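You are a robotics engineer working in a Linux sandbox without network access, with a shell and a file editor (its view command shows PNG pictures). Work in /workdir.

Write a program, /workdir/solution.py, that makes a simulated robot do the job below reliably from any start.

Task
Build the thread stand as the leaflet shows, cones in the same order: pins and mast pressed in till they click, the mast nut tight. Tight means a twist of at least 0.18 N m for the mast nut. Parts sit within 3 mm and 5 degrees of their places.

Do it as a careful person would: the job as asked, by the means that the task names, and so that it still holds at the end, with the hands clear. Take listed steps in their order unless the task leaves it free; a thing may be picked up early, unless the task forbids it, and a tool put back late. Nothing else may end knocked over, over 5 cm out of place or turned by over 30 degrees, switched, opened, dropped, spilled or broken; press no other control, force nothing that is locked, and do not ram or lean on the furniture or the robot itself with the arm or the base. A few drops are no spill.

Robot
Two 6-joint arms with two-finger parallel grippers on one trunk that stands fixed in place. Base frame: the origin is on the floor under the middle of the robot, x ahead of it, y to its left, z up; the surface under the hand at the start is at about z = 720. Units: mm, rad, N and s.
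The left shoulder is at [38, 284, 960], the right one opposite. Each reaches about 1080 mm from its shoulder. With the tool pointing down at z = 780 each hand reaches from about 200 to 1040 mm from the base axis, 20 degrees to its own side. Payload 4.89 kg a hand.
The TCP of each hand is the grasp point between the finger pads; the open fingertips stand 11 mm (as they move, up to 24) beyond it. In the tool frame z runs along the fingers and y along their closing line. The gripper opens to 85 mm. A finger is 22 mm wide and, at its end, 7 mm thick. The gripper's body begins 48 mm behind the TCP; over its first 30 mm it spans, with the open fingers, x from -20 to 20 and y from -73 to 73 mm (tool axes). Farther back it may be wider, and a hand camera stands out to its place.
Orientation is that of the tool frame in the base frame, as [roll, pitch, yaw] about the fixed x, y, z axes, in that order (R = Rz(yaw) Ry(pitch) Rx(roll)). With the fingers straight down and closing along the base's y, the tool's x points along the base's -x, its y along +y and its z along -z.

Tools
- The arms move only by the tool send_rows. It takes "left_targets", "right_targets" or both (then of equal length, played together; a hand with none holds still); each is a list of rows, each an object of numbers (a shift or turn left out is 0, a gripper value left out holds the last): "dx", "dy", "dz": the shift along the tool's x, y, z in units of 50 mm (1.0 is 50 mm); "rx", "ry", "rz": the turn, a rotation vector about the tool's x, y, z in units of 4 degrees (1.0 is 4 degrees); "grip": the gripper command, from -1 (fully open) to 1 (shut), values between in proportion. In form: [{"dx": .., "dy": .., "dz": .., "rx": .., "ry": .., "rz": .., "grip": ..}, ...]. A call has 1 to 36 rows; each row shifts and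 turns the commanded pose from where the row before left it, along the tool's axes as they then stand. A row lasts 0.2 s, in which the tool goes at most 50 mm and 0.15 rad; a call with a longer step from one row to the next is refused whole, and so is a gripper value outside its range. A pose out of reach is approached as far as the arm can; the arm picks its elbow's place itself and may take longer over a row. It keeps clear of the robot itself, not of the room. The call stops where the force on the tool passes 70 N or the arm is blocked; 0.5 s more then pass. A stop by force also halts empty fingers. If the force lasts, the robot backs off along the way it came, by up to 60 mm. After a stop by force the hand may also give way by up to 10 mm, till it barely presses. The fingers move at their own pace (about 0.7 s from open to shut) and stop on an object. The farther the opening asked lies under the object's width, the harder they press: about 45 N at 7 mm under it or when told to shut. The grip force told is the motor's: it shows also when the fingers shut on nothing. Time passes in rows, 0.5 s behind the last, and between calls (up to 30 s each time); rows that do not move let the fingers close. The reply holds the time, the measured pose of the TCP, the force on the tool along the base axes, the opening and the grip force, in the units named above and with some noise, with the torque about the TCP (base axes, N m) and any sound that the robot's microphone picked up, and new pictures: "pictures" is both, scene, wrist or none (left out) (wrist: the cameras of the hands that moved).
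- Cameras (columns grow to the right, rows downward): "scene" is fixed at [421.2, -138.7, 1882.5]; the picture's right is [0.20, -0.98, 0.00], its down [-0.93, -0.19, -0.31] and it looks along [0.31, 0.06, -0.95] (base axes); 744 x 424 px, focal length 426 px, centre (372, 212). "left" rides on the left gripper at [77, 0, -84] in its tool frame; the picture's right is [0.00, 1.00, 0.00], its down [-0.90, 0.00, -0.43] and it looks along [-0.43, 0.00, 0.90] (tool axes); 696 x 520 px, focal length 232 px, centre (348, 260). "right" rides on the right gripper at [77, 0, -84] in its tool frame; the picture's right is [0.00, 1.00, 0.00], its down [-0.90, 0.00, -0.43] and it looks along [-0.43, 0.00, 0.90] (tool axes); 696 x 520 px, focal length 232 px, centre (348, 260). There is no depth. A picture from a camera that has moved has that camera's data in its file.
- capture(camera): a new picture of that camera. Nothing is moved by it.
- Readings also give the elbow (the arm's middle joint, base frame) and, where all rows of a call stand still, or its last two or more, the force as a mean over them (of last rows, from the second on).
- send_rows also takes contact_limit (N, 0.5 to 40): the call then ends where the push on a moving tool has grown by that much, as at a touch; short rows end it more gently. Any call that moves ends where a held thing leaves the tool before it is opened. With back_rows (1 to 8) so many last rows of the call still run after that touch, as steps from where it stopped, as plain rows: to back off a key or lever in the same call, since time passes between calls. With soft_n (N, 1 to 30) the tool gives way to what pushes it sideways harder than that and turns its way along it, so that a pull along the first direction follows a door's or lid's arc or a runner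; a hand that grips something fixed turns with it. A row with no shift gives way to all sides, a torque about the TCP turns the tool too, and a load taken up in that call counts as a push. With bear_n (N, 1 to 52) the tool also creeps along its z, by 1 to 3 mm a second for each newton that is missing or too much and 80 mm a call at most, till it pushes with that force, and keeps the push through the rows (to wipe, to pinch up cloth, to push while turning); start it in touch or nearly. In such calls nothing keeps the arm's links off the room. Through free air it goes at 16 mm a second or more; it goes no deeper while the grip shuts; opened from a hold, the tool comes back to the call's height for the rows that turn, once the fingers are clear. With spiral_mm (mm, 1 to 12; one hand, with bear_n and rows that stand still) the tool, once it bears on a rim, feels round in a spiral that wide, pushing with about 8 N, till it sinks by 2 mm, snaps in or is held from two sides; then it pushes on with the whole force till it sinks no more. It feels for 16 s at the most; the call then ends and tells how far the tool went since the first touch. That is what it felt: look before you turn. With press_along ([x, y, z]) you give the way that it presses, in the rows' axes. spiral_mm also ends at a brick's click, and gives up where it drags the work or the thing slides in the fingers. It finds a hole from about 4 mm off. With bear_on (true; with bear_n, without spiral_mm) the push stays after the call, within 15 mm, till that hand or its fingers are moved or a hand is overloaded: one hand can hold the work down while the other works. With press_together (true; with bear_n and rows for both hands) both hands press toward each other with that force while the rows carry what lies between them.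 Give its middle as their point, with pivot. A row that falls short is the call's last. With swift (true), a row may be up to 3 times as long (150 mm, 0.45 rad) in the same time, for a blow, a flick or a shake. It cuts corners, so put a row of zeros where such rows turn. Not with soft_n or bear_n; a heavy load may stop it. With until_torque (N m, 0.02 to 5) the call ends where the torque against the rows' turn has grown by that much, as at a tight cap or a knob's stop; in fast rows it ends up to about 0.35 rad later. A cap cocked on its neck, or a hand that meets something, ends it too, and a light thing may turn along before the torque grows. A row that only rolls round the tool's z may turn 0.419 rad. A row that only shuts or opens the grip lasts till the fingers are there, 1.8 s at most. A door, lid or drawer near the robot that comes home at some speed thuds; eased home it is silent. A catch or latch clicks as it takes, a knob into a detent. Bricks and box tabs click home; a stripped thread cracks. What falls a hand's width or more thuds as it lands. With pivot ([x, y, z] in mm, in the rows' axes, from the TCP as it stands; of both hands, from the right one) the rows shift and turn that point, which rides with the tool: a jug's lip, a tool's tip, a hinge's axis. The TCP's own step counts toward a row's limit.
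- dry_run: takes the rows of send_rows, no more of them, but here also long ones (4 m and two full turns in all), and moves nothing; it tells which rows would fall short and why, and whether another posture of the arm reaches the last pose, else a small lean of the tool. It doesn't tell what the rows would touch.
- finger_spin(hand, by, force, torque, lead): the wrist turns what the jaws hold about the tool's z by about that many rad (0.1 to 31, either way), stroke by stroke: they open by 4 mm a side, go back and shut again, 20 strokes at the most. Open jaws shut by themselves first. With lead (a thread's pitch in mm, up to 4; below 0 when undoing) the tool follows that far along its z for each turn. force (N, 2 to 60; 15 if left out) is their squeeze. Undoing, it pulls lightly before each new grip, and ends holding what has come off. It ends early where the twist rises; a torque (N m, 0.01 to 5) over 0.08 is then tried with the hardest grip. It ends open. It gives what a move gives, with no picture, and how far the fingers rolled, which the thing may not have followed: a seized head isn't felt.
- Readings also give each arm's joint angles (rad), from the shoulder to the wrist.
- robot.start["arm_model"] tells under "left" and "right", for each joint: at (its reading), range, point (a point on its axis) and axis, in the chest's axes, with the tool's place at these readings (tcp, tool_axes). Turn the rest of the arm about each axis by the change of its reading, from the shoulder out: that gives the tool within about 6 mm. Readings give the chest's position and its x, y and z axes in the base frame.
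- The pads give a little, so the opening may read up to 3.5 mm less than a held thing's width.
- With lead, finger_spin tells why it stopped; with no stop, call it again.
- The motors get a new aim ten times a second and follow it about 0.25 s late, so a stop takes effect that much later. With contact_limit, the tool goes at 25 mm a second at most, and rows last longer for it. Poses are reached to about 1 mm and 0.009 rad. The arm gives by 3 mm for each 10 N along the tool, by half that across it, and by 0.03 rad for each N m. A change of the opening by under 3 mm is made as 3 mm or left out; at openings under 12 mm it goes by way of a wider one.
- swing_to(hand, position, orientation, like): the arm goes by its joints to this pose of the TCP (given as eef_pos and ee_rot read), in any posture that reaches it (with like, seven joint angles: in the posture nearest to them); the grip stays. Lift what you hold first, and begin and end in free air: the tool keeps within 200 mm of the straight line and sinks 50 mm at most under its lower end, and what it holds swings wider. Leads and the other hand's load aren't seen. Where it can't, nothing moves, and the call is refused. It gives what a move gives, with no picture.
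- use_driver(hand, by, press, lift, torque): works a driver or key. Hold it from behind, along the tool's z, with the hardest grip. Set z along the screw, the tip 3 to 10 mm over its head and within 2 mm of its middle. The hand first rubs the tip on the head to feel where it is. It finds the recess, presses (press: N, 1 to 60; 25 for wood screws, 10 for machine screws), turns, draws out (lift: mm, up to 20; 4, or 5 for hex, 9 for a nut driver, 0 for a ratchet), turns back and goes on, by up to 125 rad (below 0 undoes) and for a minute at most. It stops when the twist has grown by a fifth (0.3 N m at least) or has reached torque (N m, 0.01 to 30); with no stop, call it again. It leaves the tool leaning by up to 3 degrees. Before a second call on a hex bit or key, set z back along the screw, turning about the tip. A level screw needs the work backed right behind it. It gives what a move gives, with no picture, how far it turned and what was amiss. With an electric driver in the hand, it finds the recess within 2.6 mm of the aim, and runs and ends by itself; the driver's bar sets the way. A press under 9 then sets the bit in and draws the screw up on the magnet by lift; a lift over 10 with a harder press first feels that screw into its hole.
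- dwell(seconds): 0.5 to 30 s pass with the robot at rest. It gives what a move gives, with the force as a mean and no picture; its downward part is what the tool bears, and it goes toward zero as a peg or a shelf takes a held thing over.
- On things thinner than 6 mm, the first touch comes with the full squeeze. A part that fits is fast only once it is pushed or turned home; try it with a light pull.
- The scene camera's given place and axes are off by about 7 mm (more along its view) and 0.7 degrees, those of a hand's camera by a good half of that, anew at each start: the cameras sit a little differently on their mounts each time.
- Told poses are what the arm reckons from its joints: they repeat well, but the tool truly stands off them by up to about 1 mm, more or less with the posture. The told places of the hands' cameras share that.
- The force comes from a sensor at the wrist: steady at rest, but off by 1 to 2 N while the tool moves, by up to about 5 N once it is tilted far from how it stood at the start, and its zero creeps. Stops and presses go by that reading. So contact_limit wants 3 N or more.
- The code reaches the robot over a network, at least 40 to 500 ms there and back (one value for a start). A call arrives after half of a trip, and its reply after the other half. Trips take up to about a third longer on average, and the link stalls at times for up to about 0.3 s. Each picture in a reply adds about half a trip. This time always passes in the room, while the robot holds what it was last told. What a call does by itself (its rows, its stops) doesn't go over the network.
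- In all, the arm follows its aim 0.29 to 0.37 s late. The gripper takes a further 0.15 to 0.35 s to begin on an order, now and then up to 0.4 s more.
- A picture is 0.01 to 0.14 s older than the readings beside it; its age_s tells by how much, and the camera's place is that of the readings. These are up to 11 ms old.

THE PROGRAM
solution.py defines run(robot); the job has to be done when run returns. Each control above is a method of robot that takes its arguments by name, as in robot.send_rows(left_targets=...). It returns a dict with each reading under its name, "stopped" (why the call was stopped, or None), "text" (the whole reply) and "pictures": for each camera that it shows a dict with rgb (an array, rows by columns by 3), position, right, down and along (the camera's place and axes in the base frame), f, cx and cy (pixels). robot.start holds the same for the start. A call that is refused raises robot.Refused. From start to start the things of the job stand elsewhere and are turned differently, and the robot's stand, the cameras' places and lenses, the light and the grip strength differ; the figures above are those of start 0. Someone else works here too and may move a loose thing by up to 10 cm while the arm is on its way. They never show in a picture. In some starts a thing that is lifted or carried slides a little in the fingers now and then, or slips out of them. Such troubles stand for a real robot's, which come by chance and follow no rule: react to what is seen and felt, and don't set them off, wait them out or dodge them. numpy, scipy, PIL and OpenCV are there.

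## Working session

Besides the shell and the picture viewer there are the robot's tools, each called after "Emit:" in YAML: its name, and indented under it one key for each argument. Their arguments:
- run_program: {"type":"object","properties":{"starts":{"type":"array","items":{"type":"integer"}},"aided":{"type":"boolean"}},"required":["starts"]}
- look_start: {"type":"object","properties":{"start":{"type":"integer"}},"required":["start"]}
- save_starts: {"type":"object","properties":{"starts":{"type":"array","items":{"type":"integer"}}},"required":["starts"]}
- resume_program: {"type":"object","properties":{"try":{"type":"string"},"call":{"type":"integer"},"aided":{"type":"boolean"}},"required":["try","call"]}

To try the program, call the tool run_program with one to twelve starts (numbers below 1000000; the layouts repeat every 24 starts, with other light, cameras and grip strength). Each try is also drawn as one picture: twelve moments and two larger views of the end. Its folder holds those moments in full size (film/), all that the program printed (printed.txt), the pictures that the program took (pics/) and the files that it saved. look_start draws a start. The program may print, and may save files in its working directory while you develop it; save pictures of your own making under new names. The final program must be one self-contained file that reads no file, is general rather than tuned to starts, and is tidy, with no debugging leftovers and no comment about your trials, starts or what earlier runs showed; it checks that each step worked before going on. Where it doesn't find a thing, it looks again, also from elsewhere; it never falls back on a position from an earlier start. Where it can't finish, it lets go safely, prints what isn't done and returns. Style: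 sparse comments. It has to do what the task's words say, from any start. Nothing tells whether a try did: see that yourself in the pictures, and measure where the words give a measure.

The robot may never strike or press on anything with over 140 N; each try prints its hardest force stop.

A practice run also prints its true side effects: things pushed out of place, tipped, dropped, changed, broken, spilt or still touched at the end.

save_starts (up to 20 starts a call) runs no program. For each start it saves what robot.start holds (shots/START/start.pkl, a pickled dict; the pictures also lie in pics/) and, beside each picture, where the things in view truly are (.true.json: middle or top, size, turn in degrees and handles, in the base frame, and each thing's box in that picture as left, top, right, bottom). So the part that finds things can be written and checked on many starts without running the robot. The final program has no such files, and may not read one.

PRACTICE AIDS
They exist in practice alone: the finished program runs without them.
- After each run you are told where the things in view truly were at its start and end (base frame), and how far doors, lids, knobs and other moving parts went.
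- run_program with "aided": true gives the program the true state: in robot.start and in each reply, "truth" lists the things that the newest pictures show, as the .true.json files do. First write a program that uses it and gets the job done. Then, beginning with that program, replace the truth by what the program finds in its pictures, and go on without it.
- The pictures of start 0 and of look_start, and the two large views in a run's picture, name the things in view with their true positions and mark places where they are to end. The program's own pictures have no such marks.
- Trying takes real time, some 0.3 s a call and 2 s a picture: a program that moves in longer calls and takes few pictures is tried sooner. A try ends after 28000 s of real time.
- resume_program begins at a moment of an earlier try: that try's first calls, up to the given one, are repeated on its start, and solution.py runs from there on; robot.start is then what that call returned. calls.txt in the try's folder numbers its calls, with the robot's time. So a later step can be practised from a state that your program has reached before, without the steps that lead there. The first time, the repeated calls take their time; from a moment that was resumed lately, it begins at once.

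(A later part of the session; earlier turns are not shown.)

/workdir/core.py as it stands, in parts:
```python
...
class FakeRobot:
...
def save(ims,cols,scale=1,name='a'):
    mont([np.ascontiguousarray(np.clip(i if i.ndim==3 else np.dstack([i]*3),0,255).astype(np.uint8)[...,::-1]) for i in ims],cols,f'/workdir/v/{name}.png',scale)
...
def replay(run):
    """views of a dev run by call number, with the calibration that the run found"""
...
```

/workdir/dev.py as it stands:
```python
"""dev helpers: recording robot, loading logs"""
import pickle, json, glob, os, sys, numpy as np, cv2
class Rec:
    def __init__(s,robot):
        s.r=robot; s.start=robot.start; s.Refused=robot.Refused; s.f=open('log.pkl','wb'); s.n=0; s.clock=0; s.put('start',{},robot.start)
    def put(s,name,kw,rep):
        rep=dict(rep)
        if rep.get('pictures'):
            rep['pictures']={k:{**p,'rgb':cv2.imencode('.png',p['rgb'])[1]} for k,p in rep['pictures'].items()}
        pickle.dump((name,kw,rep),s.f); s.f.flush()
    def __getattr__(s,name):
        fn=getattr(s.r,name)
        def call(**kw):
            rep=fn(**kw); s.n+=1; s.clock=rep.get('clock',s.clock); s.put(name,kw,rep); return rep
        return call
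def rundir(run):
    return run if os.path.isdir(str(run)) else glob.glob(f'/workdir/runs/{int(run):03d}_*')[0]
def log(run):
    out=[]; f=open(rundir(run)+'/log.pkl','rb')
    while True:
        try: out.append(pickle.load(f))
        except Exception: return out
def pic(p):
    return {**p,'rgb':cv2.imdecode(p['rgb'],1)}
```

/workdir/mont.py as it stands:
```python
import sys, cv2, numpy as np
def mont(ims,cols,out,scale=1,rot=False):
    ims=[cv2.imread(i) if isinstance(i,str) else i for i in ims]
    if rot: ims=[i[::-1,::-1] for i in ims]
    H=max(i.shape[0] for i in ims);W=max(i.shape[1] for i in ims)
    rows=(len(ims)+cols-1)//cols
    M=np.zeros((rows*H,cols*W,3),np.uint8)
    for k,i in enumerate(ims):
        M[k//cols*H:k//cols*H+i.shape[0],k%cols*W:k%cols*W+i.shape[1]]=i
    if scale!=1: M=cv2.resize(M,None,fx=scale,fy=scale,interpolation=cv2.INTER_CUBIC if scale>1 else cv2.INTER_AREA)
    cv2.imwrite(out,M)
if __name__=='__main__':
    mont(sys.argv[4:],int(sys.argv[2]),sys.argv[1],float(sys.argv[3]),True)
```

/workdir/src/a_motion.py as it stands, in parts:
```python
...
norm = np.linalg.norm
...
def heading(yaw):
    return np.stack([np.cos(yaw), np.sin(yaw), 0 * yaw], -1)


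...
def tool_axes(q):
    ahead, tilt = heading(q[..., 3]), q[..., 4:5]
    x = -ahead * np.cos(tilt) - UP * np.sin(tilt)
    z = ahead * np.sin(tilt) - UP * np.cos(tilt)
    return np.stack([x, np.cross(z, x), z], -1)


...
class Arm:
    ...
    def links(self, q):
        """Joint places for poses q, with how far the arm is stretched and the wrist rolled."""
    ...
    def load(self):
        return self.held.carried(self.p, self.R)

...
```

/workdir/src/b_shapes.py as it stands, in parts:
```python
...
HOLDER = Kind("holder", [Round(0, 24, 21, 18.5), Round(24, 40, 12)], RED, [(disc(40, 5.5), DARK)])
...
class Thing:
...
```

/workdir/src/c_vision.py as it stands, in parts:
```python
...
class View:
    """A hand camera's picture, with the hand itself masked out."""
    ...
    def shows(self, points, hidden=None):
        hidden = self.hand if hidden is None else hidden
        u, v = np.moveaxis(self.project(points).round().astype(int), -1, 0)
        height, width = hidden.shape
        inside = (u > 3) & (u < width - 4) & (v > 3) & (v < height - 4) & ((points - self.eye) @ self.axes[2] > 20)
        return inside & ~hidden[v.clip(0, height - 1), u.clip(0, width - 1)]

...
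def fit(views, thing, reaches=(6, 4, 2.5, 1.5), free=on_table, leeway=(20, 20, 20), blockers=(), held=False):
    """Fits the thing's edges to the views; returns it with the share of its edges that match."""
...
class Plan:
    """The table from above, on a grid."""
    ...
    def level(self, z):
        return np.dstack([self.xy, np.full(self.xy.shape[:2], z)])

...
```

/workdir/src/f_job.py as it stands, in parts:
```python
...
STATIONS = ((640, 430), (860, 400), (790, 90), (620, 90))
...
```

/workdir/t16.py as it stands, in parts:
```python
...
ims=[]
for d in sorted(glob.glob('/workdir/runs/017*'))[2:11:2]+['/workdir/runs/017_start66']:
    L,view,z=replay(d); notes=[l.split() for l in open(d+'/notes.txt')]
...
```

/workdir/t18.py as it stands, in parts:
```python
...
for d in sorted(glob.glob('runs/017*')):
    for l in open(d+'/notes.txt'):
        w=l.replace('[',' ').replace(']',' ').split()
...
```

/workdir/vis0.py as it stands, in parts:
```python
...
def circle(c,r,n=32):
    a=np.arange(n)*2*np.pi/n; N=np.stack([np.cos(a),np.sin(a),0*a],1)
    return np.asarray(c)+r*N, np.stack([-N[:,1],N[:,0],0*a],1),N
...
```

View /workdir/v/a.png

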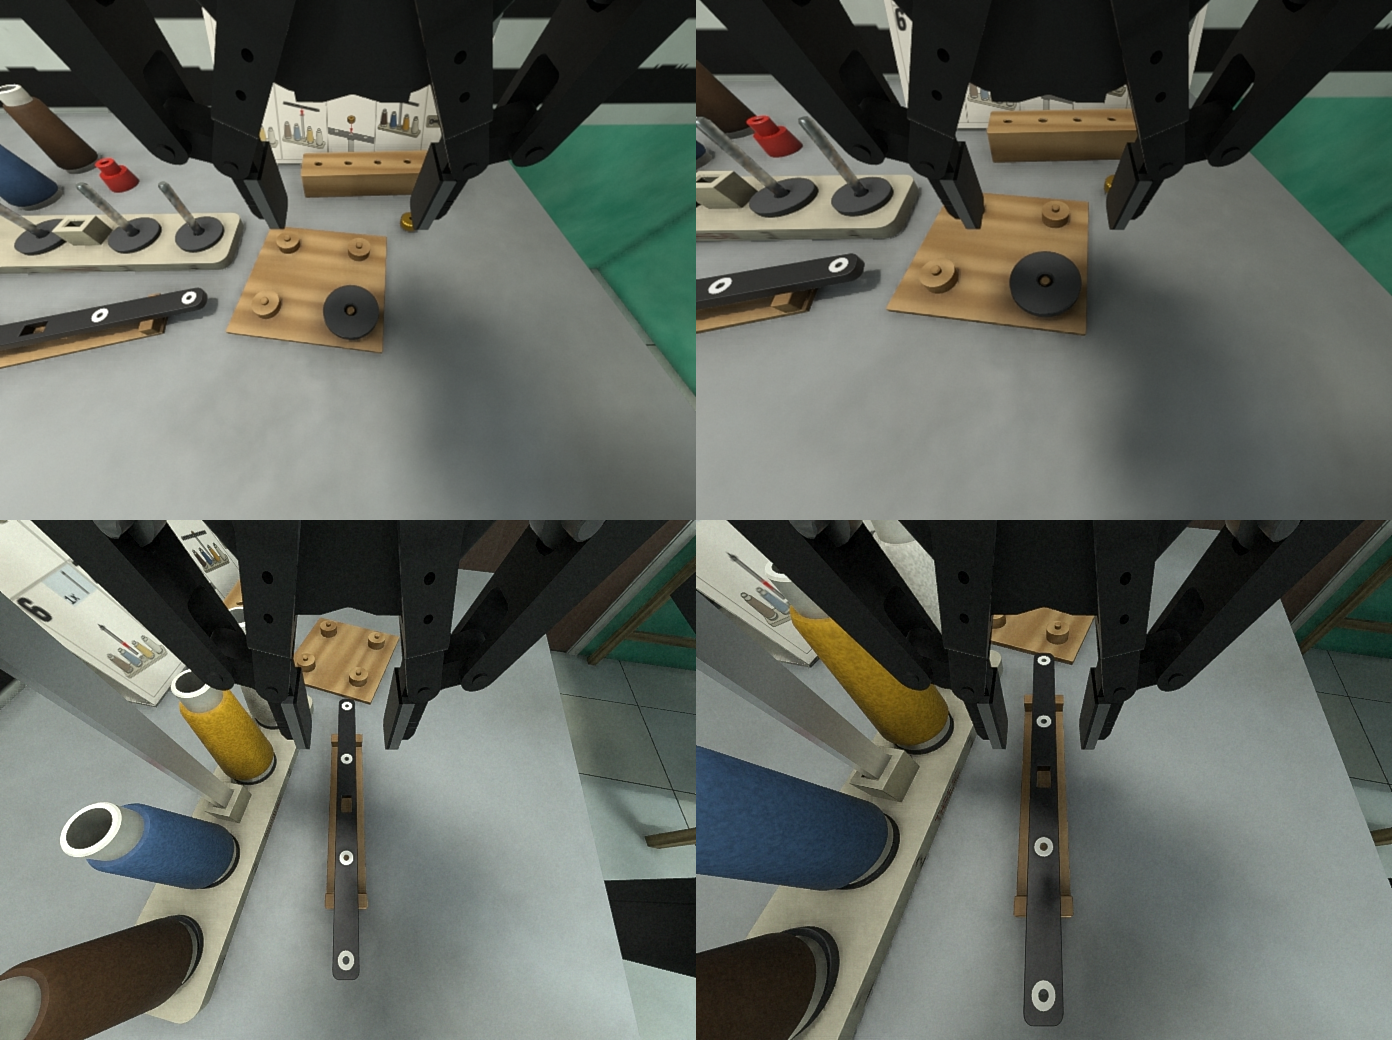

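```bash
cd /workdir
cat > t20.py <<'E'
from core import *
W=pickle.load(open('worlds.pkl','rb'))
for n in W[0]:
    P=np.array([p for w in (W.values() if isinstance(W,dict) else W) for p,R,c in w[n][:4]]); print(n,np.percentile(P[:,:2],[0,5,50,95,100],axis=0).round().T.tolist())
start=dev.log(11)[0][2]
def fake(side,q):
    a=Arm(FakeRobot(start),side); a.calibrated=True; q=np.array(q,float); a.p,a.R,a.width=q[:3],tool_axes(q),85
    pic=dict(rgb=np.zeros((520,696,3)),position=a.p+a.R@[77,0,-84],right=a.R@[0,1,0],down=a.R@[-.9,0,-.43],along=a.R@[-.43,0,.9],f=232,cx=348,cy=260)
    l=a.links(q); print(side,q,l['ok'],l['stretch'].round(),l['roll'].round(2)) if side=='left' else 0
    return View(pic,a)
def cov(st):
    V=[fake(s,(x,g*y,720+z,g*yaw,t)) for s,g in (('left',1),('right',-1)) for x,y,z,yaw,t in st]
    plan=Plan((760,0),(400,760),4.); out=[]
    for z in (725,836):
        p=plan.level(z); c=np.sort([v.shows(p)*(v.eye[2]-z)/norm(p-v.eye,axis=-1) for v in V],0)
        for k in (-1,-2):
            ang=np.degrees(np.arccos(c[k])); im=cv2.applyColorMap((np.clip(ang/75,0,1)*255).astype(np.uint8),cv2.COLORMAP_JET)[...,::-1].copy()
            if z==836 and k==-1:
                for w in (W.values() if isinstance(W,dict) else W):
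                    for q,R,_ in w['cone'][:4]: cv2.circle(im,(int((q[1]+760)/4),int((q[0]-360)/4)),2,(255,255,255),-1)
            out.append(im[::-1,::-1])
    return out
old=[(x,y,340,0,0) for x,y in STATIONS]
new=[(640,430,340,0,0),(620,110,340,0,0),(800,90,340,0,0),(830,400,340,0,0),(930,160,340,2.5,-0.35),(930,480,340,2.7,-0.35)]
save(cov(old)+cov(new),4,1)
E
python t20.py
```

```text
cone [[574.0, 636.0, 899.0, 1064.0, 1162.0], [-455.0, 7.0, 274.0, 498.0, 568.0]]
holder [[505.0, 554.0, 797.0, 1038.0, 1065.0], [-173.0, -100.0, 235.0, 461.0, 491.0]]
pad [[579.0, 611.0, 731.0, 822.0, 855.0], [-515.0, -453.0, -328.0, -205.0, -161.0]]
nut [[539.0, 542.0, 798.0, 928.0, 1180.0], [-610.0, -598.0, -406.0, -59.0, 54.0]]
base [[697.0, 745.0, 796.0, 797.0, 847.0], [-130.0, -123.0, -30.0, 71.0, 71.0]]
rack [[832.0, 875.0, 920.0, 941.0, 975.0], [-438.0, -419.0, -347.0, -268.0, -225.0]]
leaflet [[897.0, 932.0, 982.0, 1001.0, 1046.0], [-413.0, -410.0, -303.0, -206.0, -199.0]]
guide [[595.0, 605.0, 661.0, 709.0, 757.0], [-98.0, -93.0, -12.0, 66.0, 154.0]]
left [ 640.  430. 1060.    0.    0.] True 577.0 0.25
left [ 860.  400. 1060.    0.    0.] True 769.0 0.14
left [ 790.   90. 1060.    0.    0.] True 770.0 -0.26
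left [ 620.   90. 1060.    0.    0.] True 636.0 -0.32
left [ 640.  430. 1060.    0.    0.] True 577.0 0.25
left [ 620.  110. 1060.    0.    0.] True 627.0 -0.29
left [ 800.   90. 1060.    0.    0.] True 778.0 -0.25
left [ 830.  400. 1060.    0.    0.] True 742.0 0.15
left [ 930.    160.   1060.      2.5    -0.35] True 783.0 -2.62
left [ 930.    480.   1060.      2.7    -0.35] True 755.0 -2.44
```

View /workdir/v/a.png

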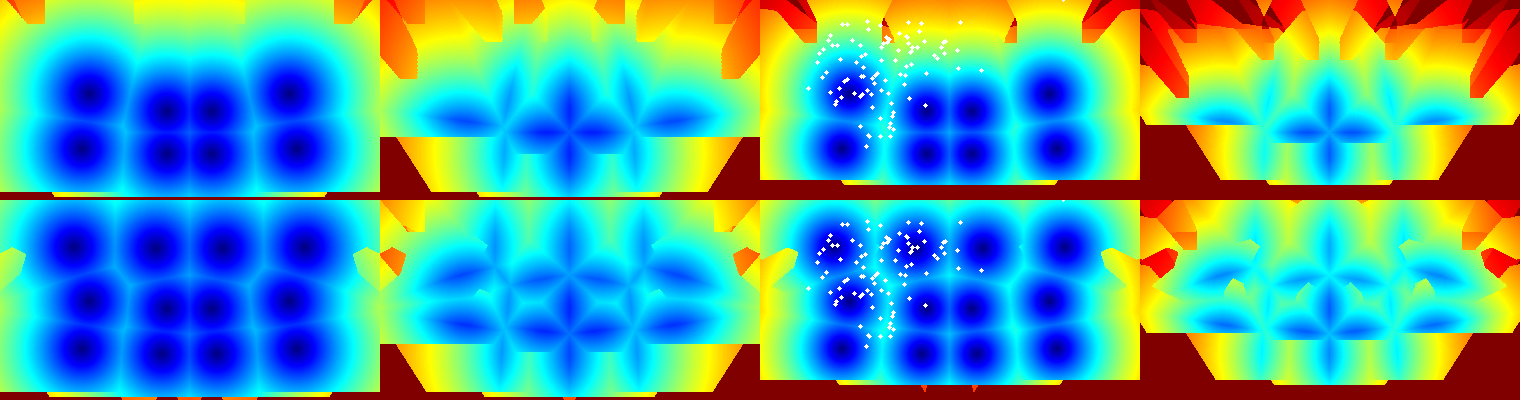

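```bash
cd /workdir && cat > t21.py <<'E'
from core import *
import re
for d in sorted(glob.glob('/workdir/runs/017*'))[::2]:
    L,view,z=replay(d); N=[l.replace('[',' ').replace(']',' ').split() for l in open(d+'/notes.txt')]; N=[n for n in N if len(n)>3]
    out=[]
    for k,n in enumerate(N):
        if n[2]=='grasp' and n[3]=='holder':
            i=int(n[0])+1; v=view(i); p,R=v.tool; a=v.arm
            j=int(N[k-1][0]); v0=view(j)
            tr=[np.array(t['centre']) for t in L[j][2]['truth'] if 'holder' in t['name']]; c=min(tr,key=lambda c:norm((c-p)[:2]))
            tr=[np.array(t['centre']) for t in L[i][2]['truth'] if 'holder' in t['name']]; c1=min(tr,key=lambda c:norm((c-p)[:2]))
            f0,m0=fit([v0],Thing(HOLDER,np.r_[c[:2],z]))
            ah=heading(a.q[3]); f1,m1=fit([v],f0,(3,2,1.5),leeway=(3,3,1),held=True)
            low=next((m for m in N[k:] if m[2]=='lower'),None); ld=next((m for m in N[k:] if m[2]=='load'),None)
            out.append(f"t{a.q[4]:.1f} true{(c1-c)@ah:.1f},{(c1-c)[2]:.1f} fit{(f1.p-f0.p)@ah:.1f}/{m1:.2f} flat{ld[4]} h{low[5]}")
    print(d[-2:],' | '.join(out[:4]))
E
python t21.py
```

```text
49 t-0.0 true0.0,0.0 fit-0.8/0.86 flat-0.5 h-0.3 | t0.0 true0.3,0.0 fit-1.0/0.83 flat0.4 h0.2 | t0.0 true0.2,0.0 fit-0.0/0.98 flat1.2 h-0.3 | t0.2 true-1.0,0.0 fit0.4/0.99 flat1.1 h-0.
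51 t0.0 true0.0,0.0 fit-0.5/0.89 flat-0.1 h-0.1 | t0.0 true0.1,0.0 fit0.1/0.98 flat0.1 h9.1
53 t-0.0 true-0.8,0.0 fit-0.7/0.94 flat-0.9 h-0.4 | t-0.0 true-0.4,0.0 fit-0.3/0.95 flat-0.1 h-0. | t0.2 true0.1,0.0 fit-0.7/0.99 flat-1.4 h-0.1 | t0.2 true-0.8,0.0 fit0.0/1.00 flat-0.8 h0.1
61 t0.0 true-0.3,0.0 fit0.1/0.97 flat-0.4 h-0.1 | t0.0 true0.1,0.0 fit0.1/0.98 flat-1.6 h0.5 | t0.2 true0.1,0.0 fit-1.7/0.81 flat-1.6 h-0.6 | t0.4 true0.0,0.0 fit0.7/0.88 flat-0.5 h0.2
66 t0.0 true0.5,0.0 fit-0.7/0.94 flat-0.3 h-0.1 | t-0.0 true-0.1,0.0 fit-0.3/0.98 flat0.5 h-1.8 | t0.2 true-0.2,0.0 fit-0.1/0.99 flat1.1 h-0.3 | t0.4 true-0.8,0.0 fit1.0/0.97 flat2.3 h70.5
68 t-0.0 true0.0,0.0 fit0.2/1.00 flat0. h-0.2 | t-0.0 true0.0,0.0 fit0.0/1.00 flat1.6 h-1.3 | t-0.0 true0.5,0.0 fit-0.0/0.98 flat0. h70.5 | t0.2 true0.0,0.0 fit0.1/1.00 flat-0.5 h-0.6
```

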